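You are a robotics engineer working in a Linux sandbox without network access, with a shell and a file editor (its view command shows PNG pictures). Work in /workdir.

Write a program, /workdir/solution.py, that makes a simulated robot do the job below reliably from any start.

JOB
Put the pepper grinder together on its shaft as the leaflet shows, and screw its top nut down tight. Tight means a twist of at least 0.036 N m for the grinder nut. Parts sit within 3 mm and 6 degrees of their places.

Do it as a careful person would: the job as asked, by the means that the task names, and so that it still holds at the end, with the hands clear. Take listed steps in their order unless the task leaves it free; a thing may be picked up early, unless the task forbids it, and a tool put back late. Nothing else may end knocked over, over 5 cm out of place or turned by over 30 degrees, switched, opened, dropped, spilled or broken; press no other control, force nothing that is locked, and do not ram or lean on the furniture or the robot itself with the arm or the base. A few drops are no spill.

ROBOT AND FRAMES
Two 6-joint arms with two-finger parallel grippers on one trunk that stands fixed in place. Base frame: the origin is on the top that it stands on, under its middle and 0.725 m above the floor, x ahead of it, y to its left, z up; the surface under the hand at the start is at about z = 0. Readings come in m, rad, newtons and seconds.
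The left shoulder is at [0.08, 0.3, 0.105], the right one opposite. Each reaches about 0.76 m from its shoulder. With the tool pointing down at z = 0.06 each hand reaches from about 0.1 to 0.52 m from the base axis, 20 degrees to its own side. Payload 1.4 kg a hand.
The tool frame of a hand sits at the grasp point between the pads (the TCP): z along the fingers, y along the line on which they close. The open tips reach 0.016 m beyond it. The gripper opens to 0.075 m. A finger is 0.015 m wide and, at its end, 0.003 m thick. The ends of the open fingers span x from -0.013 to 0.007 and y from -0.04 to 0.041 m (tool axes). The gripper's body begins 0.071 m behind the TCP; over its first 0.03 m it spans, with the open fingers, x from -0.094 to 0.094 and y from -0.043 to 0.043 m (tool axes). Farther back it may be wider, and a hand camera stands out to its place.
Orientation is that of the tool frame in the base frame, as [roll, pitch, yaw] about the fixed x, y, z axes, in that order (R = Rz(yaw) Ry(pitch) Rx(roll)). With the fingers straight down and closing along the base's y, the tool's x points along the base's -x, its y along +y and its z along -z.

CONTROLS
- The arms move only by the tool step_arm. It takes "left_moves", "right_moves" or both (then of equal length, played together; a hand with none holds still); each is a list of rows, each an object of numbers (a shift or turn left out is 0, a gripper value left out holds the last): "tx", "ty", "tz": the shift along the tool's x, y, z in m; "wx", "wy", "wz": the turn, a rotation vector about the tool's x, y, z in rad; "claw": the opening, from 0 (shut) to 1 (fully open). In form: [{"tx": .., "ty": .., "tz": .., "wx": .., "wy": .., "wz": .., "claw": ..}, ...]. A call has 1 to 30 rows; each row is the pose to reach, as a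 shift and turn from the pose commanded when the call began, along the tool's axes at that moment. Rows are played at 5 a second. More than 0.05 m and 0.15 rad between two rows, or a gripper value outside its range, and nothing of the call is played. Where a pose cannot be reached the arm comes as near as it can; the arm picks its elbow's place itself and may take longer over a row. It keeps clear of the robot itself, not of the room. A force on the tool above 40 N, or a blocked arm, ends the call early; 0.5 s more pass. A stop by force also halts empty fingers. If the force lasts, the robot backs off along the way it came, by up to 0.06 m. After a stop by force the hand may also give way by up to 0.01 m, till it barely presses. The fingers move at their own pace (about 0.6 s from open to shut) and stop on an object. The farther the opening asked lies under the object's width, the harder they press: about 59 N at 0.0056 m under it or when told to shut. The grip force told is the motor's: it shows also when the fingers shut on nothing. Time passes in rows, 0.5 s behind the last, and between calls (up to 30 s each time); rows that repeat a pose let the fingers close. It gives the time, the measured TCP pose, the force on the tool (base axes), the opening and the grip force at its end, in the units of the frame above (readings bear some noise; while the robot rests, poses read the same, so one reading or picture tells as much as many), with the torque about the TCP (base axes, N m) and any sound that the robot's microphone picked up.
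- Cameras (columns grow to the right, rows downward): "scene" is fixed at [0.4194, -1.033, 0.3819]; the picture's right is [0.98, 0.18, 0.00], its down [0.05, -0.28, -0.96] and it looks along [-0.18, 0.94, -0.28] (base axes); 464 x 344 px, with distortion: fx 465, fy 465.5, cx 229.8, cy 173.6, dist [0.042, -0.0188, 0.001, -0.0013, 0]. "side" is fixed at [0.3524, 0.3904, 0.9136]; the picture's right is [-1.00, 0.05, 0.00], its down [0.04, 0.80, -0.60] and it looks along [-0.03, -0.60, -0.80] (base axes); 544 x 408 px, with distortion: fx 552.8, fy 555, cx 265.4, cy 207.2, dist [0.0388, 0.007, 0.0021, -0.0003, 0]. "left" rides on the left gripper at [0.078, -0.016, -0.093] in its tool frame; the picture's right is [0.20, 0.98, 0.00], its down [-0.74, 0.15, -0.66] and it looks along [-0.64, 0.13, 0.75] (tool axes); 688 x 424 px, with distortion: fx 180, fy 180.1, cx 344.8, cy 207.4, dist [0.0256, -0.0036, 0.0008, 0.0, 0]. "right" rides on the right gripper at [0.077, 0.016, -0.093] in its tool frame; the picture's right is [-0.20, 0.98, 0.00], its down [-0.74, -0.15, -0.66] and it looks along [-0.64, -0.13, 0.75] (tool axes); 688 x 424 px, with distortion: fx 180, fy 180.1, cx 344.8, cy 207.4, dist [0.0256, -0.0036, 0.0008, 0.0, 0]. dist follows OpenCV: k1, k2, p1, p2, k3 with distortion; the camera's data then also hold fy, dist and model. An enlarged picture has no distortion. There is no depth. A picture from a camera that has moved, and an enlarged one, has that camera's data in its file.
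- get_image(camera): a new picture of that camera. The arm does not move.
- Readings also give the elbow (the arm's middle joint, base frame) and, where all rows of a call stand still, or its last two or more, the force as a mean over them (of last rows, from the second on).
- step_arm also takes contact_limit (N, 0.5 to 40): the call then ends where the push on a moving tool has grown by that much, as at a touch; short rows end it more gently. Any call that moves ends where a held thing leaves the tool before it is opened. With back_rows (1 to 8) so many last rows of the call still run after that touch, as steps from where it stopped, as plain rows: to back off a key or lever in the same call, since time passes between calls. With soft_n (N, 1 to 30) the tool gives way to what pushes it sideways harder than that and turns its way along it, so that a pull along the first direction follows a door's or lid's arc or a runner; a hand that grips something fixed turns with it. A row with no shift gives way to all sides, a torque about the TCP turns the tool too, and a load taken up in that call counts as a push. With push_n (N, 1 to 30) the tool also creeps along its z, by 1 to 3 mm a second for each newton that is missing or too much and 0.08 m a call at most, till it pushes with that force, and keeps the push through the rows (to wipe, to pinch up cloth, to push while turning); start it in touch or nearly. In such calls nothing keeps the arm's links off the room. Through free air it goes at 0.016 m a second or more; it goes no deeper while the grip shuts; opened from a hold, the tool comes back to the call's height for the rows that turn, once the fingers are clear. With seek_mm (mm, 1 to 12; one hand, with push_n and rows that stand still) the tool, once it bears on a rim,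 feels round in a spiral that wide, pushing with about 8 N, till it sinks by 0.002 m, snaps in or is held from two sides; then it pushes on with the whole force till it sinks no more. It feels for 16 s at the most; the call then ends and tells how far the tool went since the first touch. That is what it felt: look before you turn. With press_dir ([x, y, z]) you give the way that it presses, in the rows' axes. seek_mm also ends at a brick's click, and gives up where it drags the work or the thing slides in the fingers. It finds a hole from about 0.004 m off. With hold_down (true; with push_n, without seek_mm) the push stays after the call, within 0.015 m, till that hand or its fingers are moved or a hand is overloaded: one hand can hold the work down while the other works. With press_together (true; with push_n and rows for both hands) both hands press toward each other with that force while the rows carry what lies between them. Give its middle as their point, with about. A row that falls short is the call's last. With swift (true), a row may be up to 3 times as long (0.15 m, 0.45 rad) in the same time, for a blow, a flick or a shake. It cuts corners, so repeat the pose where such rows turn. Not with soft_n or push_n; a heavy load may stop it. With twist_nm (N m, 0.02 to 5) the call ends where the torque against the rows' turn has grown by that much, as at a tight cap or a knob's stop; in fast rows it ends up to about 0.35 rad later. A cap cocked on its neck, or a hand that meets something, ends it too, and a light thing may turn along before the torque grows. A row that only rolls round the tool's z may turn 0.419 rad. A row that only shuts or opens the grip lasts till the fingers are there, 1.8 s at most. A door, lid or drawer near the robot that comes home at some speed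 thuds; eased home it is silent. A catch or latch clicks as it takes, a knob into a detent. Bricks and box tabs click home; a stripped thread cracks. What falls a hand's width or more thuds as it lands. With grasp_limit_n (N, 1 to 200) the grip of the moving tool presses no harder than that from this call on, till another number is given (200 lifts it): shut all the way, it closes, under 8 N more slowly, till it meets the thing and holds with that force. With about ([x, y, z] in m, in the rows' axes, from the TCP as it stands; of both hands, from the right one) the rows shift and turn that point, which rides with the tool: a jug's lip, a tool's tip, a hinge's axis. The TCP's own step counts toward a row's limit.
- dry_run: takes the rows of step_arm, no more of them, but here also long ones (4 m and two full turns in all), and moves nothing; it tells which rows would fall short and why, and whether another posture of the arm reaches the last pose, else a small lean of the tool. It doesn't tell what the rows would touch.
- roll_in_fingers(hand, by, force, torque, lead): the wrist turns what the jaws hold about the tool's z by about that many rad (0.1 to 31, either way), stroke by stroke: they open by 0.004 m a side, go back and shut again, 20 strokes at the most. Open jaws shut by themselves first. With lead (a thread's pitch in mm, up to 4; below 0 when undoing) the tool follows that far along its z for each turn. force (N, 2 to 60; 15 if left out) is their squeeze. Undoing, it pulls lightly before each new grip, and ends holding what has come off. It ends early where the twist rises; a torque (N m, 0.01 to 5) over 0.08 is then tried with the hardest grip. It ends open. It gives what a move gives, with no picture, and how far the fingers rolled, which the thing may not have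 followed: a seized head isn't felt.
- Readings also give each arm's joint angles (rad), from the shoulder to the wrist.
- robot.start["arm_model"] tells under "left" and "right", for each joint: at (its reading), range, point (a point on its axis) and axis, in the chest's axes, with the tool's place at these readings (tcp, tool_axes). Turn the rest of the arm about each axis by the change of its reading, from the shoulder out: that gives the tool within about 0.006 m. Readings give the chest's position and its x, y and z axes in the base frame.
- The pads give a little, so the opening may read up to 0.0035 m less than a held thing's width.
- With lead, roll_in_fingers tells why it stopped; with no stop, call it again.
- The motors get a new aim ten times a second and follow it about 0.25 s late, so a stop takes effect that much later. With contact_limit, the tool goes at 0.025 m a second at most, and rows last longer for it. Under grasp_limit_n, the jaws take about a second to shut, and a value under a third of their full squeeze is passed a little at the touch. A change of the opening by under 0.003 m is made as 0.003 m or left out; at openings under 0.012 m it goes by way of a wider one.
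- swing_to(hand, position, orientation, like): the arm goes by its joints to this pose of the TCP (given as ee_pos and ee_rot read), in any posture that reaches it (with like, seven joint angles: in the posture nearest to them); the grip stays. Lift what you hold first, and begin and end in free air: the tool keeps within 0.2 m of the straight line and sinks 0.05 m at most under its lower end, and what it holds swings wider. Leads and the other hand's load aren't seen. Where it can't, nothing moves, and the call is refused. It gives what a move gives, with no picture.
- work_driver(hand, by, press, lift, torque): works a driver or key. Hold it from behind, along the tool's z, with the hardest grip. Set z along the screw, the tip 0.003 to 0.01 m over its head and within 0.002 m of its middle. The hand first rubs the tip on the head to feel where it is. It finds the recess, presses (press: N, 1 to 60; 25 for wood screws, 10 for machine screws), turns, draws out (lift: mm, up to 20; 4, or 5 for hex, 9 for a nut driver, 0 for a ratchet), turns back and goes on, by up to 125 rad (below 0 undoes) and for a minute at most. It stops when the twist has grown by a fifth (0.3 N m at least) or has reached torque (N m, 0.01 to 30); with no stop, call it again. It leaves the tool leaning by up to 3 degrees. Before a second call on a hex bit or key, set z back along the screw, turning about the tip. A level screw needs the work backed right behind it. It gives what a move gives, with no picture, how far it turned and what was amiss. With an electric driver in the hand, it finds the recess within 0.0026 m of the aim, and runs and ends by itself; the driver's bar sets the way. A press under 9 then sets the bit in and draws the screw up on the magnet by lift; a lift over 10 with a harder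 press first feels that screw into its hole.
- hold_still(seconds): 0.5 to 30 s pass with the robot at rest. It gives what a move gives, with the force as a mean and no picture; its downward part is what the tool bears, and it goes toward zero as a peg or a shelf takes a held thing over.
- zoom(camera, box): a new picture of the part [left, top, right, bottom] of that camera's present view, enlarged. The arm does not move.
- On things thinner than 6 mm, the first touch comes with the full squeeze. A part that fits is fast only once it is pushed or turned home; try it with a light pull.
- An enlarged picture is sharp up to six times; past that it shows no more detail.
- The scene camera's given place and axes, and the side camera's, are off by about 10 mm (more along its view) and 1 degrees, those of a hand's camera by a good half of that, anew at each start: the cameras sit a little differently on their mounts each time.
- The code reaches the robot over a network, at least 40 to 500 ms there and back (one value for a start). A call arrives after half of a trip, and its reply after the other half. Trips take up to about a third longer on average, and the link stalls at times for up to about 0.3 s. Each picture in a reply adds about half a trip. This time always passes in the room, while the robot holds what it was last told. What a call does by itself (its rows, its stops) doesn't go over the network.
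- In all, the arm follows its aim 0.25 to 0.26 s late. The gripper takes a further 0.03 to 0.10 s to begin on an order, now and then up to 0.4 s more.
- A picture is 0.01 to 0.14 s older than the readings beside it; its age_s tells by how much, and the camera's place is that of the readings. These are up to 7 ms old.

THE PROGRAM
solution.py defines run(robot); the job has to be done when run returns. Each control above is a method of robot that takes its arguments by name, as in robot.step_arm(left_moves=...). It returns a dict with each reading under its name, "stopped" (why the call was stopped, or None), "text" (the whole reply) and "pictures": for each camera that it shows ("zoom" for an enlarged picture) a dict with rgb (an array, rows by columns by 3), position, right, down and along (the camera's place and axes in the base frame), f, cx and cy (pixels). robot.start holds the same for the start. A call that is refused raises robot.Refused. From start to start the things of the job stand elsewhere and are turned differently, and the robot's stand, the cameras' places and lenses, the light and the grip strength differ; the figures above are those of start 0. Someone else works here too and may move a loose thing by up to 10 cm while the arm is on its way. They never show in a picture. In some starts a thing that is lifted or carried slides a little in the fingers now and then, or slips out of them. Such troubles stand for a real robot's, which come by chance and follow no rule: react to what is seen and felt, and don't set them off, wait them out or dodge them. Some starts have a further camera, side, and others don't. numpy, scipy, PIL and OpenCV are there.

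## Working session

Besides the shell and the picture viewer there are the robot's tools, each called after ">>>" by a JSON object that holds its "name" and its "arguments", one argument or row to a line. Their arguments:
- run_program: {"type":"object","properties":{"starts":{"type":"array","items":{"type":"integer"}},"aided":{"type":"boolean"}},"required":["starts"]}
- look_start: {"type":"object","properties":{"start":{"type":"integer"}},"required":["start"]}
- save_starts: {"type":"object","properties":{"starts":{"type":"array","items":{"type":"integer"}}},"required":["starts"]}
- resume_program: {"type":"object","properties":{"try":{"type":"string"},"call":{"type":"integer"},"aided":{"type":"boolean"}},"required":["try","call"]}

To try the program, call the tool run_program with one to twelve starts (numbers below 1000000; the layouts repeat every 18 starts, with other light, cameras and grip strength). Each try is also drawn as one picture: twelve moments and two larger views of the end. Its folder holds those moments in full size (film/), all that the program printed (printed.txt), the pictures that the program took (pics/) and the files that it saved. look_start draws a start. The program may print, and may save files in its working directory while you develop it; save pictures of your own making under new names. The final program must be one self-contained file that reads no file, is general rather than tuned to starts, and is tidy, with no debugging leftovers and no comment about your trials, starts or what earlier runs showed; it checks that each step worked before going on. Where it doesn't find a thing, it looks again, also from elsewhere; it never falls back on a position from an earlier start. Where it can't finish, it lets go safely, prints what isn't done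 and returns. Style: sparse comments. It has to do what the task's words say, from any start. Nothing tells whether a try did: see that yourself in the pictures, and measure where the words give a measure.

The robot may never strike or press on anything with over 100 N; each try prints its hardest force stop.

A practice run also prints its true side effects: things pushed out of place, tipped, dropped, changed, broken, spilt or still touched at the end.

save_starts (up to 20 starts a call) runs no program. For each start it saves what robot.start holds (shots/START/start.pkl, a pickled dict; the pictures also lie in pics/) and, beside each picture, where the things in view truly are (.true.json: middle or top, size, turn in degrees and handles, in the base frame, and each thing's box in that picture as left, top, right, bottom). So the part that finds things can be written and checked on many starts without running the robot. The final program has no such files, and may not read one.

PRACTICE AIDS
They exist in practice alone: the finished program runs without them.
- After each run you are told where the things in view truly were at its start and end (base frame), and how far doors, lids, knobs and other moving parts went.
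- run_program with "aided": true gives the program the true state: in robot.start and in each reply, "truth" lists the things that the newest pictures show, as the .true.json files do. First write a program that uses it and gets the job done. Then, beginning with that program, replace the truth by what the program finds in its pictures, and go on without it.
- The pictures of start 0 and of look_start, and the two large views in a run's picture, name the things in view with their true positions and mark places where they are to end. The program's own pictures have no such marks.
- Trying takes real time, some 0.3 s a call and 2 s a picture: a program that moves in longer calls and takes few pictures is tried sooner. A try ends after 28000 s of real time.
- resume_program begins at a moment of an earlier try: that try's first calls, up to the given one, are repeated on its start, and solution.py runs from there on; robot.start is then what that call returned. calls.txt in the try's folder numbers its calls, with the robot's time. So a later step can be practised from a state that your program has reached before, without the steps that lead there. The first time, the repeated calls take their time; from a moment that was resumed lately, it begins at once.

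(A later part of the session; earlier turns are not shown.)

```bash
cd /workdir && cat dev/src/d_vision.py dev/src/e_arm.py
```

```text
class Estimate:
    """A pose with the covariance of its offset."""

    def __init__(self, T, cov=None, shape=None):
        self.T, self.cov, self.shape = T, cov, shape

    @property
    def at(self):
        return self.T[:3, 3]

    @property
    def axis(self):
        return self.T[:3, 2]

    def copy(self, cov=None):
        return Estimate(self.T, self.cov if cov is None else cov, self.shape)


def camera_pose(picture):
    axes = np.array([picture["right"], picture["down"], picture["along"]]).T
    return pose(Rotation.from_matrix(axes).as_matrix(), picture["position"])


def sample(image, pixels):
    flat = pixels.reshape(-1, pixels.shape[-2], 2).astype(np.float32)
    values = cv2.remap(image, flat, None, cv2.INTER_LINEAR, borderMode=cv2.BORDER_REPLICATE)
    return values.reshape(pixels.shape[:-1] + image.shape[2:])


class View:
    """An undistorted picture, its camera and what may block its sight; riders are given in the camera's frame."""

    def __init__(self, picture, camera, blockers=(), riders=()):
        self.camera, self.blockers, self.riders = camera, list(blockers), list(riders)
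        self.f = np.array([picture["f"], picture.get("fy", picture["f"])], float)
        self.c = np.array([picture["cx"], picture["cy"]], float) - 0.5
        self.rgb = np.ascontiguousarray(picture["rgb"], np.uint8)
        self.size = np.array(self.rgb.shape[1::-1])
        self.bulge = 0.0
        if picture.get("dist") is not None:
            self.bulge = max(picture["dist"][0], 0)
            K = np.array([[self.f[0], 0, self.c[0]], [0, self.f[1], self.c[1]], [0, 0, 1]])
            maps = cv2.initUndistortRectifyMap(K, np.array(picture["dist"], float), None, K,
                                               tuple(self.size), cv2.CV_32FC1)
            self.rgb = cv2.remap(self.rgb, *maps, cv2.INTER_CUBIC, borderMode=cv2.BORDER_REPLICATE)
        root = np.sqrt(cv2.GaussianBlur(self.rgb.astype(np.float32), (0, 0), 0.8) / 255 + 0.02)
        light = root.mean(2, keepdims=True)
        self.tones = np.dstack([light, 2 * (root - light)])
        self.green = np.log(root[..., 1:2] / root[..., :1])

    def project(self, points):
        local = apply(inv(self.camera.T), points)
        return self.c + self.f * local[..., :2] / np.maximum(local[..., 2:], 1e-3)

    def rays(self, pixels):
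        flat = (np.asarray(pixels, float) - self.c) / self.f
        return unit(np.concatenate([flat, np.ones_like(flat[..., :1])], -1) @ self.camera.T[:3, :3].T)

    def shows(self, points, border=3):
        pixels = self.project(points) - self.c
        pixels = self.c + pixels * (1 + self.bulge * ((pixels / self.f) ** 2).sum(-1, keepdims=True))
        seen = ((pixels > border) & (pixels < self.size - 1 - border)).all(-1)
        return seen & ((points - self.camera.at) @ self.camera.axis > 0.02)

    def scale(self, point):
        """Pixels per metre at that point."""
        return self.f[0] / max((point - self.camera.at) @ self.camera.axis, 0.03)

    def unblocked(self, points, others):
        seen = self.shows(points)
        for other in [*others, *(Estimate(self.camera.T @ r.T, None, r.shape) for r in self.riders)]:
            back = inv(other.T)
            if seen.any():
                seen[seen] = ~other.shape.hides(apply(back, points[seen]), apply(back, self.camera.at))
        return seen

    def outline(self, body, others=(), gap=4.0):
        """The visible edges of a body: points in space, their pixels and the normals there."""
        eye = apply(inv(body.T), self.camera.at)
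        points, tangents, outward = body.shape.edges(eye, gap / self.scale(body.at))
        points, R = apply(body.T, points), body.T[:3, :3]
        seen = self.unblocked(points, [b for b in (*others, *self.blockers) if b is not body])
        self.debug = seen
        points, tangents, outward = points[seen], tangents[seen] @ R.T, outward[seen] @ R.T
        pixels = self.project(points)
        normals = unit(self.project(points + 1e-4 * tangents) - pixels)[:, ::-1] * [1, -1]
        side = ((self.project(points + 1e-4 * outward) - pixels) * normals).sum(1)
        return points, pixels, normals * np.where(side < 0, -1, 1)[:, None]

    def slopes(self, points, normals):
        """How far each point's pixel goes along its normal as the point moves along the world's axes."""
        local = apply(inv(self.camera.T), points)
        slope = normals * self.f / local[:, 2:]
        return np.c_[slope, -(slope * local[:, :2]).sum(1) / local[:, 2]] @ self.camera.T[:3, :3].T

    @cached_property
    def edge_maps(self):
        """For eight directions, how clear an edge lies near each pixel."""
        gx, gy = (cv2.Sobel(self.tones, cv2.CV_32F, k, 1 - k, scale=1 / 8) for k in (1, 0))
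        xx, xy, yy = (cv2.GaussianBlur((a * b).sum(2), (0, 0), 0.7) for a, b in ((gx, gx), (gx, gy), (gy, gy)))
        turns = np.arange(8, dtype=np.float32) * np.pi / 8
        across = [np.sqrt(np.abs(xx * np.cos(a) ** 2 + xy * np.sin(2 * a) + yy * np.sin(a) ** 2)) for a in turns]
        net = [np.maximum(across[k] - 2 * across[k - 4] - 0.002, 0) for k in range(8)]
        return np.array([cv2.GaussianBlur(cv2.dilate(n / (n + 0.012), np.ones((3, 3))), (0, 0), 1.0) for n in net])

    def contrast(self, pixels, normals, reach, green):
        """How strongly an edge shows at each step along the normals; with green, only one that ends it."""
        steps = np.arange(-reach - 1.5, reach + 1.6, 0.5)
        line = pixels[:, None] + steps[:, None] * normals[:, None]
        aside = normals[:, None, ::-1] * [1.5, -1.5]
        left, middle, right = (sample(self.green if green else self.tones, line + k * aside) for k in (-1, 0, 1))
        mean = (left + middle + right) / 3
        fall = (mean[:, :-4] - mean[:, 4:]) / 2
        across = fall[..., 0] if green else np.linalg.norm(fall, axis=2)
        along = np.linalg.norm(left - right, axis=2)[:, 2:-2] / 3
        return steps[2:-2], across, along

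    def find_edges(self, pixels, normals, reach, green=False):
        """The shift to the likeliest edge along each normal, and how clear that edge is (0 to 1)."""
        steps, across, along = self.contrast(pixels, normals, reach, green)
        before, here, after = across[:, :-2], across[:, 1:-1], across[:, 2:]
        net = np.maximum(here - 1.5 * along[:, 1:-1] - 0.002, 0)
        clear = net / (net + 0.008) * ((here >= before) & (here > after))
        best = (clear * np.exp(-0.7 * (steps[1:-1] / reach) ** 2)).argmax(1)
        pick = (np.arange(len(best)), best)
        fine = (after - before)[pick] / np.maximum((2 * here - before - after)[pick], 1e-9) / 4
        return steps[1:-1][best] + np.clip(fine, -0.25, 0.25), clear[pick]


def search(view, body, others=()):
    """Shifts body and camera, within their covariances, till the outline lies best on the picture's edges."""
    points, pixels, normals = view.outline(body, others)
    if len(points) < 8:
        return
    middle = points.mean(0)
    slope = view.slopes(np.tile(middle, (2, 1)), np.eye(2))
    free = [(e, sign * np.c_[slope, np.cross(middle - e.at, slope)])
            for e, sign in ((body, 1), (view.camera, -1)) if e.cov is not None]
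    play = sum(J @ e.cov @ J.T for e, J in free) + 9 * np.eye(2)
    reach = int(min(3.5 * np.sqrt(play.diagonal().max()), 150))
    maps = np.pad(view.edge_maps, ((0, 0), (reach, reach), (reach, reach)))
    bins = np.round(np.arctan2(normals[:, 1], normals[:, 0]) * 8 / np.pi).astype(int) % 8
    score = sum(maps[k, y:y + 2 * reach + 1, x:x + 2 * reach + 1]
                for k, (x, y) in zip(bins, np.round(pixels).astype(int))) / len(bins)
    shifts = np.dstack(np.meshgrid(*[np.arange(-reach, reach + 1)] * 2))
    score -= 0.008 * ((shifts @ np.linalg.inv(play)) * shifts).sum(2)
    best = shifts[np.unravel_index(score.argmax(), score.shape)]
    for e, J in free:
        e.T = nudged(e.T, e.cov @ J.T @ np.linalg.solve(play, best))


def fit(views, bodies, reaches=(6, 4, 3, 2, 2), others=()):
    """Moves cameras and bodies, each within its covariance, till the outlines lie on the edges."""
    free = [e for e in dict.fromkeys([v.camera for v in views] + list(bodies)) if e.cov is not None]
    slot = {e: slice(6 * k, 6 * k + 6) for k, e in enumerate(free)}
    origin = [e.T for e in free]
    prior = np.zeros((6 * len(free),) * 2)
    for e in free:
        prior[slot[e], slot[e]] = np.linalg.inv(e.cov + spread([1e-5] * 6))
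    information = prior
    for reach in reaches:
        rows, shifts, weights = [], [], []
        for view in views:
            for body in bodies:
                points, pixels, normals = view.outline(body, (*bodies, *others))
                if len(points) < 4:
                    continue
                shift, clear = view.find_edges(pixels, normals, reach, body.shape is BOARD)
                slope = view.slopes(points, normals)
                J = np.zeros((len(points), len(prior)))
                for e, sign in ((body, 1), (view.camera, -1)):
                    if e in slot:
                        J[:, slot[e]] = sign * np.c_[slope, np.cross(points - e.at, slope)]
                rows.append(J)
                shifts.append(shift)
                weights.append(clear ** 2 * min(1, 40 / len(points)) / 0.4 ** 2)
        if not rows:
            break
        J, shift, weight = np.vstack(rows), np.hstack(shifts), np.hstack(weights)
        pull = prior @ np.hstack([offset(T, e.T) for T, e in zip(origin, free)])
        step = np.zeros(len(prior))
        for width in np.geomspace(reach, max(reach / 5, 0.5), 5):
            robust = weight / (1 + ((shift - J @ step) / width) ** 2) ** 2
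            information = prior + (J.T * robust) @ J
            step = np.linalg.solve(information, pull + J.T @ (robust * shift))
        for e in free:
            e.T = nudged(e.T, step[slot[e]])
    cov = np.linalg.inv(information)
    for e in free:
        e.cov = cov[slot[e], slot[e]]


def support(view, body, others=()):
    """The share of a body's visible edges that the picture bears out, and their number."""
    points, pixels, normals = view.outline(body, others)
    if len(points) < 4:
        return 0.0, 0
    shift, clear = view.find_edges(pixels, normals, 2, body.shape is BOARD)
    return float((clear * np.exp(-(shift / 1.5) ** 4)).mean()), len(points)


SHOULDER = np.array([0.02, 0, 0.105])
UPPER_ARM = np.array([0, 0, 0.264])
FOREARM = np.array([-0.06, 0, 0.245])
WRIST = np.array([0, 0, 0.074])
HAND = np.array([0.044, 0, 0.1663])
ROOT_BALLS, ARM_BALLS = 5, 14

# The arm's errors: its base, joint offsets, sag per N m, what changes with posture, the camera's mount.
BASE, ZERO, SAG, DRIFT, MOUNT = (slice(k, k + 6) for k in range(0, 30, 6))
DRIFT_SIGMA = np.array([0.2, 0.2, 0.2, 0.25, 0.25, 0.25]) * DEG


class Arm:
    """One arm: its kinematics, what is known of its errors, and its motions."""

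    def __init__(self, robot, side):
        self.robot, self.side = robot, side
        start = robot.start
        model = start["arm_model"][side]
        self.foot = (np.array(model["point"][0]) + start["chest position"]) * [1, 1, 0]
        limits = np.array(model["range"])[[0, 1, 3, 4, 5, 6]]
        limits[0], limits[4] = np.abs(limits[0]).min() * np.array([-1, 1]), limits[4] - np.pi / 2
        self.low, self.high = limits.T
        self.errors = np.zeros(30)
        self.cov = spread([0.01, 0.01, 0.004], [DEG, DEG, 2 * DEG], [1.5 * DEG] * 6,
                          np.array([1e-3, 0.1, 0.2, 0.6, 0.6, 1e-3]) * DEG, DRIFT_SIGMA,
                          [0.004] * 3, [0.5 * DEG] * 3)
        self.q = None
        self.take(start)
        self.lens = start["pictures"][side]
        self.mount = inv(self.reading) @ camera_pose(self.lens)
        self.load = None
        self.find_fingers(self.lens)

    def links(self, q):
        """The places of shoulder, elbow and wrist pitch, the wrist's frame and the tool's pose."""
        yaw = about(2, q[..., 0])
        pitches = [yaw @ about(1, q[..., 1:k].sum(-1)) for k in (2, 3, 4)]
        shoulder = self.foot + yaw @ SHOULDER
        elbow = shoulder + pitches[0] @ UPPER_ARM
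        pitch = elbow + pitches[1] @ FOREARM
        wrist = pose(pitches[2], pitch + pitches[2] @ WRIST)
        R = pitches[2] @ about(0, q[..., 4]) @ about(2, q[..., 5])
        return shoulder, elbow, pitch, wrist, pose(R, wrist[..., :3, 3] + R @ HAND)

    def solve(self, T):
        """The joint angles for tool poses; a pose beyond reach gets an elbow angle out of range."""
        R = T[..., :3, :3]
        wrist = T[..., :3, 3] - R @ HAND - self.foot
        yaw = np.arctan2(wrist[..., 1], wrist[..., 0])
        M = about(2, -yaw) @ R
        pitch = np.arctan2(M[..., 0, 2], M[..., 2, 2]) % (2 * np.pi)
        out = np.hypot(wrist[..., 0], wrist[..., 1]) - WRIST[2] * np.sin(pitch) - SHOULDER[0]
        up = wrist[..., 2] - WRIST[2] * np.cos(pitch) - SHOULDER[2]
        a, b = UPPER_ARM[2], np.linalg.norm(FOREARM)
        bend = np.arccos(np.clip((out ** 2 + up ** 2 - a * a - b * b) / (2 * a * b), -1, 1))
        shoulder = np.arctan2(out, up) - np.arctan2(b * np.sin(bend), a + b * np.cos(bend))
        elbow = bend + np.arctan2(-FOREARM[0], FOREARM[2])
        return np.stack([yaw, shoulder, elbow, pitch - shoulder - elbow,
                         -np.arcsin(np.clip(M[..., 1, 2], -1, 1)), np.arctan2(M[..., 1, 0], M[..., 1, 1])], -1)

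    def slack(self, q):
        """How far the joints are from their ends and the arm from being stretched out."""
        return np.minimum(np.minimum(q - self.low, self.high - q).min(-1), q[..., 2] - 0.42)

    def bent(self, q, errors):
        shoulder, elbow, pitch, wrist, tool = self.links(q)
        hand = apply(tool, [-HAND[0], 0, -0.085])
        out = about(2, q[..., 0])[..., :, 0]
        weights = ((elbow, 12.0), (pitch, 8.0), (wrist[..., :3, 3], 5.0), (hand, 7.0))
        torque = np.zeros_like(q)
        for k, joint in enumerate((shoulder, elbow, pitch)):
            torque[..., k + 1] = sum(w * ((p - joint) * out).sum(-1) for p, w in weights[k:])
        torque[..., 4] = 7.0 * (np.cross(hand - wrist[..., :3, 3], -UP) * wrist[..., :3, 0]).sum(-1)
        return errors[ZERO] + errors[DRIFT] + errors[SAG] * (torque - [0, 6, 5, 0, 0, 0])

    def stand(self, errors):
        return nudged(pose(p=self.foot), errors[BASE]) @ pose(p=-self.foot)

    def tool_at(self, q, errors=None):
        """The true pose of the tool at these joint readings."""
        errors = self.errors if errors is None else errors
        return self.stand(errors) @ self.links(q + self.bent(q, errors))[-1]

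    def joints_for(self, T):
        """The joint readings at which the tool truly has this pose."""
        q = self.solve(inv(self.stand(self.errors)) @ T)
        return q - self.bent(q - self.bent(q, self.errors), self.errors)

    def eye(self, errors=None):
        """The true pose of the camera in the tool's frame."""
        return nudged(np.eye(4), (self.errors if errors is None else errors)[MOUNT]) @ self.mount

    def camera_at(self, q, errors=None):
        return self.tool_at(q, errors) @ self.eye(errors)

    @property
    def tool(self):
        return self.tool_at(self.q)

    def sensitivity(self):
        here = self.camera_at(self.q)
        return np.array([offset(self.camera_at(self.q, self.errors + 1e-5 * d), here) for d in np.eye(30)]).T / 1e-5

    def camera(self):
        H = self.sensitivity()
        return Estimate(self.camera_at(self.q), H @ self.cov @ H.T + spread([0.15 * MM] * 3, [0.04 * DEG] * 3))

    def learn(self, seen):
        """Corrects the errors by a camera pose that was fitted, starting from self.camera()."""
        H, expected = self.sensitivity(), self.camera()
        gain = self.cov @ H.T @ np.linalg.inv(expected.cov)
        for _ in range(2):
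            self.errors = self.errors + gain @ (offset(seen.T, self.camera_at(self.q)))
        self.cov = self.cov - gain @ (expected.cov - seen.cov) @ gain.T

    def find_fingers(self, picture):
        """Corrects the camera's mount by where its picture shows the open fingers."""
        view, k = View(picture, Estimate(self.eye())), slice(MOUNT.start, MOUNT.start + 3)
        fingers = Estimate(np.eye(4), spread([0.004] * 3, [1e-4] * 3), gripper_shape(self.width))
        search(view, fingers)
        fit([view], [fingers], (4, 3, 2, 2, 2))
        if support(view, fingers)[0] > 0.5:
            gain = self.cov[:, k] @ np.linalg.inv(self.cov[k, k] + 4 * fingers.cov[:3, :3] + spread([0.3 * MM] * 3))
            self.errors = self.errors - gain @ fingers.at
            self.cov = self.cov - gain @ self.cov[k]

    def take(self, reply):
        """Takes over the readings of a reply."""
        turn = Rotation.from_euler("xyz", reply[self.side + "_ee_rot"]).as_matrix()
        self.reading = pose(turn, reply[self.side + "_ee_pos"])
        self.width = reply[self.side + "_width"]
        self.squeeze = reply[self.side + "_finger_force"]
        q = self.solve(self.reading)
        if self.q is not None:
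            keep = np.ones(30)
            keep[DRIFT] = np.exp(-np.linalg.norm(q - self.q) / 1.5)
            self.errors = self.errors * keep
            self.cov = self.cov * np.outer(keep, keep)
            self.cov[DRIFT, DRIFT] += np.diag((1 - keep[DRIFT] ** 2) * DRIFT_SIGMA ** 2)
        self.q = q

    def balls(self, q, width, coarse=False):
        """Centres and radii of balls that cover the arm, the hand and the fingers, in this order."""
        shoulder, elbow, pitch, wrist, tool = self.links(q + self.bent(q, self.errors))
        along = np.linspace(0, 1, 6)[:, None]
        centres = [self.foot + np.array([[0.35], [1]]) * (shoulder - self.foot)[..., None, :],
                   shoulder[..., None, :] + along[1:5] * (elbow - shoulder)[..., None, :],
                   elbow[..., None, :] + along * (pitch - elbow)[..., None, :] + 0.03 * np.sin(np.pi * along) * UP,
                   apply(wrist, [[-0.04, 0, 0], [-0.065, 0, 0]])]
        radii = [0.05, 0.05, 0.045, 0.045, 0.045, 0.055, 0.065, 0.06, 0.05, 0.045, 0.045, 0.045, 0.036, 0.036]
        eye = apply(self.eye(), [0, 0, -0.012])
        stalk = np.c_[eye + np.linspace(0.2, 0.8, 6)[:, None] * ([-HAND[0], 0, -0.115] - eye), np.full(6, 0.008)]
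        if coarse:
            hand = np.r_[[(*eye, 0.02), (-0.044, 0, -0.085, 0.07), (-0.044, 0, -0.15, 0.035)], stalk[::2],
                         [(x, side * (width / 2 + 0.004), z, r) for side in (-1, 1) for x, z, r in
                          ((-0.002, 0.004, 0.015), (-0.016, -0.022, 0.026), (-0.06, -0.045, 0.035))]]
        else:
            fingers = [(FINGER_BALLS + [0, width / 2, 0, 0]) * [1, side, 1, 1] for side in (-1, 1)]
            hand = np.vstack([[(*eye, 0.017)], stalk, PALM_BALLS, *fingers])
        centres = np.concatenate(centres + [apply(tool, hand[:, :3])], -2)
        return apply(self.stand(self.errors), centres), np.r_[radii, hand[:, 3]]

    def command(self, rows, **options):
        reply = self.robot.step_arm(**{self.side + "_moves": rows}, **options)
        self.take(reply)
        return reply["stopped"]

    def play(self, path, rest=0, claw=None, **options):
        """Runs through these joint readings, one row each. Returns why it stopped early, if it did."""
        poses = self.links(np.asarray(path))[-1]
        origin = self.reading
        while len(poses):
            steps = inv(origin) @ poses[:30 - rest]
            values = np.c_[steps[:, :3, 3], rotvec(steps[:, :3, :3])]
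            count = int(np.argmax(np.r_[np.linalg.norm(values[:, 3:], axis=1) > 2.5, True]))
            rows = [dict(zip(("tx", "ty", "tz", "wx", "wy", "wz"), map(float, v))) for v in values[:count]]
            if claw is not None:
                rows[0]["claw"] = float(np.clip(claw / OPENING, 0, 1))
            origin, poses = poses[count - 1], poses[count:]
            stopped = self.command(rows + rows[-1:] * (0 if len(poses) else rest), **options)
            if stopped:
                return stopped
        return None

    def swing(self, q, speed=0.035, **options):
        """Goes straight in joint space."""
        path = np.linspace(self.q, q, 40)
        poses = self.links(path)[-1]
        steps = inv(poses[:-1]) @ poses[1:]
        pace = np.maximum(np.linalg.norm(steps[:, :3, 3], axis=1) / speed,
                          np.linalg.norm(rotvec(steps[:, :3, :3]), axis=1) / 0.13).max()
        return self.play(np.linspace(self.q, q, int(pace * 39) + 2)[1:], **options)

    def line(self, T, speed=0.02, start=None):
        """Joint readings along the straight line to a true tool pose."""
        start = self.tool if start is None else start
        d = offset(T, start)
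        count = int(max(np.linalg.norm(d[:3]) / speed, np.linalg.norm(d[3:]) / 0.1)) + 1
        return self.joints_for(np.array([nudged(start, d * (k + 1) / count) for k in range(count)]))

    def move(self, T, speed=0.02, **options):
        return self.play(self.line(T, speed), **options)

    def settle(self, T, within=0.5 * MM, tries=4):
        """Corrects the pose till the readings agree with it."""
        for _ in range(tries):
            d = offset(T, self.tool)
            if np.linalg.norm(d[:3]) < within and np.linalg.norm(d[3:]) < 0.7 * DEG:
                break
            self.move(T, rest=1)

    def set_claw(self, width, **options):
        return self.command([{"claw": float(np.clip(width / OPENING, 0, 1))}], **options)
```

```bash
cd /workdir && cat dev/src/f_space.py dev/src/g_scene.py dev/src/h_work.py dev/xjob.py
```

```text
POST = Balls(np.array([(0, 0, 0.02), (-0.005, 0, 0.07)] + [(-0.2 * z, 0, z) for z in np.arange(0.12, 0.7, 0.04)]),
             np.array([0.06, 0.05] + [0.035] * 15))


class Space:
    """What one arm has to keep clear of: bodies, each with the room it is given."""

    def __init__(self, arm, bodies, width, load=None):
        self.arm, self.bodies, self.width, self.load = arm, bodies, width, load

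    def clearance(self, q, snug=1.0):
        """The least gap in each posture; gaps to the table and to bodies without room count snug times."""
        q = np.atleast_2d(q)
        if len(q) > 300:
            return np.hstack([self.clearance(q[k:k + 300], snug) for k in range(0, len(q), 300)])
        centres, radii = self.arm.balls(q, self.width)
        if self.load is not None:
            inside = np.linspace(-1, 1, 3) * max(self.load.shape.height / 2 - self.load.shape.radius / 2, 0)
            held = apply(self.arm.tool_at(q) @ self.load.T, inside[:, None] * UP)
            centres, radii = np.concatenate([centres, held], 1), np.r_[radii, [1.15 * self.load.shape.radius] * 3]
        own = np.linalg.norm(centres[:, :ROOT_BALLS, None] - centres[:, None, ARM_BALLS::4], axis=3)
        free = (own - radii[:ROOT_BALLS, None] - radii[ARM_BALLS::4]).min((1, 2)) - 0.02
        centres, radii = centres[:, 2:], radii[2:]
        free = np.minimum(free, (centres[..., 2] - radii).min(1) * snug)
        for body, room in self.bodies:
            gap = (body.shape.distance(apply(inv(body.T), centres)) - radii).min(1)
            free = np.minimum(free, gap - room if room else gap * snug)
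        return free

    def open_between(self, a, b, margin):
        """Whether the joint-space line is clear; near its ends it may be as tight as they are."""
        count = int(np.abs(b - a).max() / 0.03) + 3
        free = self.clearance(np.linspace(a, b, count))
        run = np.linspace(0, np.abs(b - a).max(), count) * 0.03
        need = np.minimum(np.minimum(free[0] + run, free[-1] + run[::-1]) - 1.5 * MM, margin)
        return bool((free >= need).all())

    def route(self, goal, margin=0.025):
        """Joint-space corners from the arm's posture to the goal, or None."""
        start = self.arm.q
        if self.arm.slack(goal) < 0 or self.clearance(goal)[0] < -2 * MM:
            return None
        if self.open_between(start, goal, margin):
            return [goal]
        random = np.random.default_rng(0)
        low, high = np.minimum(start, goal) - [0.7, 1.0, 0.8, 0.7, 0.4, 0.6], np.maximum(start, goal) + [0.7, 0.2, 0.6, 0.3, 0.4, 0.6]
        near = [q + random.normal(0, 0.2, (60, 6)) - [0, 0.2, 0, 0, 0, 0] for q in (start, goal)]
        stops = np.vstack(near + [random.uniform(low, high, (160, 6))])
        stops = stops[self.arm.slack(stops) > 0.05]
        stops = np.vstack([start, goal, stops[self.clearance(stops) > margin]])
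        length = np.linalg.norm((stops[:, None] - stops) * [1, 1, 1, 0.7, 0.6, 0.4], axis=2) + 0.15
        checked = set()
        for _ in range(400):
            cost, before = csgraph.dijkstra(length, indices=1, return_predecessors=True)
            if not np.isfinite(cost[0]):
                break
            corners = [0]
            while corners[-1] != 1:
                corners.append(before[corners[-1]])
            for leg in zip(corners, corners[1:]):
                if leg not in checked and not self.open_between(*stops[list(leg)], margin):
                    length[leg] = length[leg[::-1]] = 0
                    break
                checked.add(leg)
            else:
                return list(stops[corners[1:]])
        return None


def hand_poses(headings, leans):
    """Turns of the tool with its fingers leaning forward from straight down and closing level."""
    return about(2, headings) @ about(1, np.pi - leans)


class Scene:
    """What is known of the things on the table, and the looking that keeps it true."""

    def __init__(self, robot):
        self.robot = robot
        self.arms = [Arm(robot, side) for side in ("right", "left")]
        self.board = self.leaflet = self.foot = None
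        self.loose, self.stack = {}, {}

    def standing(self):
        return [*self.loose.values(), *self.stack.values()] + [self.foot] * (self.foot is not None)

    def other_arm(self, arm):
        other = self.arms[arm is self.arms[0]]
        return Estimate(np.eye(4), None, Balls(*other.balls(other.q, other.width, coarse=True)))

    def space(self, arm, width=None, load=None, snug=None):
        bodies = [(self.board, 0), (Estimate(self.leaflet.T, None, LEAFLET), 0.004),
                  (Estimate(np.eye(4), None, POST), 0.015), (self.other_arm(arm), 0.03)]
        bodies += [(part, 0 if part is snug else 0.003) for part in self.loose.values()]
        bodies += [(part, 0) for part in self.stack.values()]
        if self.foot is not None:
            disc = self.foot.T @ pose(p=[0, 0, (DISC.height - SHAFT.height) / 2])
            bodies += [(Estimate(disc, None, DISC), 0), (Estimate(self.foot.T, None, SHAFT), 0)]
        return Space(arm, bodies, arm.width if width is None else width, load)

    def travel(self, arm, q, margin=0.025):
        """Takes the arm round everything known to this posture."""
        corners = self.space(arm, load=arm.load).route(q, margin)
        if corners is None:
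            raise Trouble("no clear way for the arm")
        for k, corner in enumerate(corners):
            if arm.swing(corner, rest=int(k == len(corners) - 1)):
                raise Trouble("the arm was stopped on its way")
            if np.abs(arm.q - corner).max() > 0.1:
                raise Trouble("the arm fell short on its way")

    def picture(self, arm, camera, points=None):
        """A new view of the hand's camera: the whole picture, or enlarged round these points."""
        if points is None:
            picture = self.robot.get_image(camera=arm.side)["pictures"][arm.side]
        else:
            local, lens = apply(inv(camera.T), points), arm.lens
            flat = local[:, :2] / np.maximum(local[:, 2:], 0.02)
            pixels = [lens["cx"], lens["cy"]] + lens["f"] * flat * (1 + lens["dist"][0] * (flat ** 2).sum(1, keepdims=True))
            size = np.array(lens["rgb"].shape[1::-1])
            half = size * np.clip((np.ptp(pixels, axis=0) / size).max(), 1 / 6, 0.9) / 2
            middle = np.clip((pixels.min(0) + pixels.max(0)) / 2, half, size - half)
            frame = [int(round(x)) for x in np.r_[middle - half, middle + half]]
            picture = self.robot.zoom(camera=arm.side, box=frame)["pictures"]["zoom"]
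        return self.view(arm, camera, picture)

    def view(self, arm, camera, picture):
        return View(picture, camera, [self.leaflet], [Estimate(inv(arm.eye()), None, gripper_shape(arm.width, 0.0006))])

    def look(self, arm):
        """Takes a whole picture and corrects the arm by the board's edges in it."""
        view = self.picture(arm, arm.camera())
        self.align(arm, view)
        return view

    def align(self, arm, view):
        doubt = view.f[0] * np.sqrt(view.camera.cov.diagonal()[3:].max())
        others = self.standing() + ([self.held(arm, view.camera)] if arm.load else [])
        fit([view], [self.board], [r for r in (30, 20, 12, 8) if r < 6 * doubt + 4] + [5, 3, 2, 2], others)
        arm.learn(view.camera)

    def held(self, arm, camera):
        return Estimate(camera.T @ inv(arm.eye()) @ arm.load.T, None, arm.load.shape)

    def viewpoints(self, arm, aim, ranges, margin, count=500):
        """Clear postures from which the camera looks at aim from within these ranges."""
        random = np.random.default_rng(len(self.stack) + int(1e6 * abs(arm.q[0])))
        out = np.arctan2(*(aim - arm.foot)[1::-1])
        R = hand_poses(out + random.uniform(-1.7, 1.7, count), random.uniform(-0.3, 0.9, count))
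        sight = unit(np.c_[random.uniform(-0.3, 0, count), random.uniform(-0.25, 0.25, count), np.ones(count)])
        local = arm.eye()[:3, 3] + sight * random.uniform(*ranges, count)[:, None]
        q = arm.joints_for(pose(R, aim - (R @ local[..., None])[..., 0]))
        q = q[arm.slack(q) > 0.1]
        return q[self.space(arm, load=arm.load).clearance(q) > margin] if len(q) else q


PINCH = np.array([0.002, 0, 0.0125])
TURNS = np.arange(24) * 15 * DEG
LEANS = np.arange(-24, 24) * 7.5 * DEG


def around(body, extra):
    """The corners of a box round a body."""
    r, h = body.shape.radius + extra, body.shape.height / 2 + extra
    return apply(body.T, box((-r, r), (-r, r), (-h, h)))


def holds(name):
    """Tool poses that pinch a part, in its frame, by turn about its axis and lean toward it."""
    R = hand_poses(TURNS[:, None], LEANS)
    return pose(R, (HELD_AT[name] - SHAPES[name].height / 2) * UP - R @ PINCH)


def backed(T, distance):
    return T @ pose(p=[0, 0, -distance])


class Work:
    def __init__(self, scene):
        self.scene = scene

    def rate(self, space, path):
        """How good each series of tool poses is (first axis: the series' steps); 0 or less if it can't be done."""
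        shape, path = path.shape[1:-2], path.reshape(len(path), -1, 4, 4)
        q = space.arm.joints_for(path)
        score = np.minimum(space.arm.slack(q).min(0) - 0.06, 0.3) / 0.3
        score[np.abs(np.diff(q, axis=0)).max((0, 2)) > 1.0] = 0
        for step in q:
            good = score > 0
            if good.any():
                score[good] = np.minimum(score[good], space.clearance(step[good], snug=8) / 0.02)
        return np.maximum(score, 0).reshape(shape)

    def opening(self, name):
        return min(2 * SHAPES[name].radius + 0.018, OPENING)

    def rate_grasps(self, arm, name, part):
        tools = part.T @ holds(name)
        back = part.shape.bound + 0.025
        path = np.array([tools, backed(tools, back / 2), backed(tools, back), shifted(tools, 0.04 * UP)])
        return self.rate(self.scene.space(arm, self.opening(name), snug=part), path)

    def seat(self, name, lift=0.0):
        """The pose of a part at its place, or so much above it."""
        return self.scene.foot.T @ pose(p=[0, 0, SEAT[name] + lift + (SHAPES[name].height - SHAFT.height) / 2])

    def rate_mounts(self, arm, name, grips):
        """Scores for threading the part with these tool poses in its frame, and how far it has to slide alone."""
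        space, top = self.scene.space(arm, self.opening(name)), SHAFT.height - SEAT[name]
        best, slide = np.zeros(grips.shape[:-2]), np.zeros(grips.shape[:-2])
        for lift in (0.03, 0.024, 0.018, 0.012, 0.007, 0.003, 0.0):
            low = self.seat(name, lift) @ grips
            path = np.array([low, self.seat(name, (lift + top) / 2) @ grips, self.seat(name, top + 0.03) @ grips,
                             backed(low, SHAPES[name].radius + 0.03)])
            score = self.rate(space, path) * (1 - 15 * lift)
            slide[score > best], best = lift, np.maximum(best, score)
        return best, slide


# ---- dev only
import pickle, time
from PIL import Image
NAMES={'cone':'grinding cone','ring':'grinding ring','barrel':'grinder barrel','guide':'shaft guide','collar':'drive collar','head':'grinder head','nut':'grinder nut','foot':'grinder foot'}
np.set_printoptions(precision=2,suppress=True,linewidth=200)
class Spy:
    def __init__(s,robot):
        s.r=robot; s.start=robot.start; s.Refused=robot.Refused; s.truth={t['name']:t for t in robot.start.get('truth',[])}; s.log=[]; s.n=0; s.tag=''; s.last=robot.start
    def __getattr__(s,name):
        f=getattr(s.r,name)
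        def g(**kw):
            r=f(**kw); s.n+=1
            for t in r.get('truth') or []: s.truth[t['name']]=t
            if 'clock' in r: s.last=r
            if r.get('stopped'): print('   STOP',s.n,r['stopped'])
            if 'sound' in r.get('text',''): print('   SOUND',s.n,[l for l in r['text'].split('\n') if 'sound' in l])
            for c,p in (r.get('pictures') or {}).items():
                s.log.append(dict(n=s.n,tag=s.tag,cam=kw.get('camera'),pic=p,truth=r.get('truth'),read={k:v for k,v in s.last.items() if k not in('pictures','arm_model','truth','text')}))
            return r
        return g
    def save(s): pickle.dump(dict(start=s.start,pics=s.log,truth=s.truth,fits=[{**f,'riders':[(r.T,r.shape.pieces[1].corners[:,1].min()*2) for r in f['riders']]} for f in FITS]),open('data.pkl','wb'))
FITS=[]
def overlay(view,bodies,name,others=()):
    nm=lambda b:[k for k,v in SHAPES.items() if v is b.shape]
    FITS.append(dict(name=name,rgb=view.rgb,f=view.f,c=view.c,cam=view.camera.T,riders=view.riders,bodies=[(nm(b),b.T) for b in bodies],others=[(nm(b),b.T) for b in others]))
    im=view.rgb.copy()
    for b in bodies:
        P,u,n=view.outline(b,(*bodies,*others),gap=6)
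        if len(P)<2: continue
        s,c=view.find_edges(u,n,2,b.shape is BOARD)
        for p,ss,cc in zip(u,s,c): cv2.circle(im,tuple(np.round(p*8).astype(int)),8,(0,0,255) if cc>.3 and abs(ss)<1.2 else (255,0,0),-1,cv2.LINE_AA,3)
    Image.fromarray(im[::-1,::-1]).save(name+'.png')
def true_scene(robot):
    sc=Scene(robot); th=robot.truth; b=th['grinder board']; l=th['grinder leaflet']
    sc.board=Estimate(pose(about(2,b['yaw']*DEG),b['centre'][:2]+[0]),None,BOARD)
    sc.leaflet=Estimate(pose(about(2,l['yaw']*DEG),l['centre'][:2]+[0])@pose(p=[0,-.0965,0]),None,SHEET)
    for n in ORDER: sc.loose[n]=Estimate(pose(p=th[NAMES[n]]['centre']),None,SHAPES[n])
    sc.foot=Estimate(pose(p=th['grinder foot']['centre'][:2]+[BOARD_TOP+SHAFT.height/2]),spread([.002,.002,2e-4],[2e-3]*3),SHAPES['foot'])
    return sc
def fixed_zoom(robot,cam,P,k=6):
    p=robot.start['pictures'].get(cam)
    if p is None: return
    u=View(p,Estimate(camera_pose(p))).project(np.array(P)); size=np.array(p['rgb'].shape[1::-1]); h=size/k/2; u=np.clip(u,h,size-h)
    r=robot.zoom(camera=cam,box=[int(round(x)) for x in np.r_[u-h,u+h]]); Image.fromarray(r['pictures']['zoom']['rgb']).save(f'f_{robot.n:03d}_{robot.tag}_{cam}.png')
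def rebuild(robot,path,upto):
    """state of an earlier try from its logged pictures"""
    D=pickle.load(open(path,'rb')); now=robot.start; robot.start=D['start']; robot.truth={t['name']:t for t in D['start']['truth']}
    sc=true_scene(robot); arm=sc.arms[0]; sc.loose={}; sc.align(arm,sc.view(arm,arm.camera(),arm.lens))
    for e in D['pics']:
        if e['n']<=upto and e['cam']=='right' and e['pic']['rgb'].shape[0]==424: arm.take(e['read']); sc.align(arm,sc.view(arm,arm.camera(),e['pic']))
    for a in sc.arms: a.take(now)
    return sc,D
```

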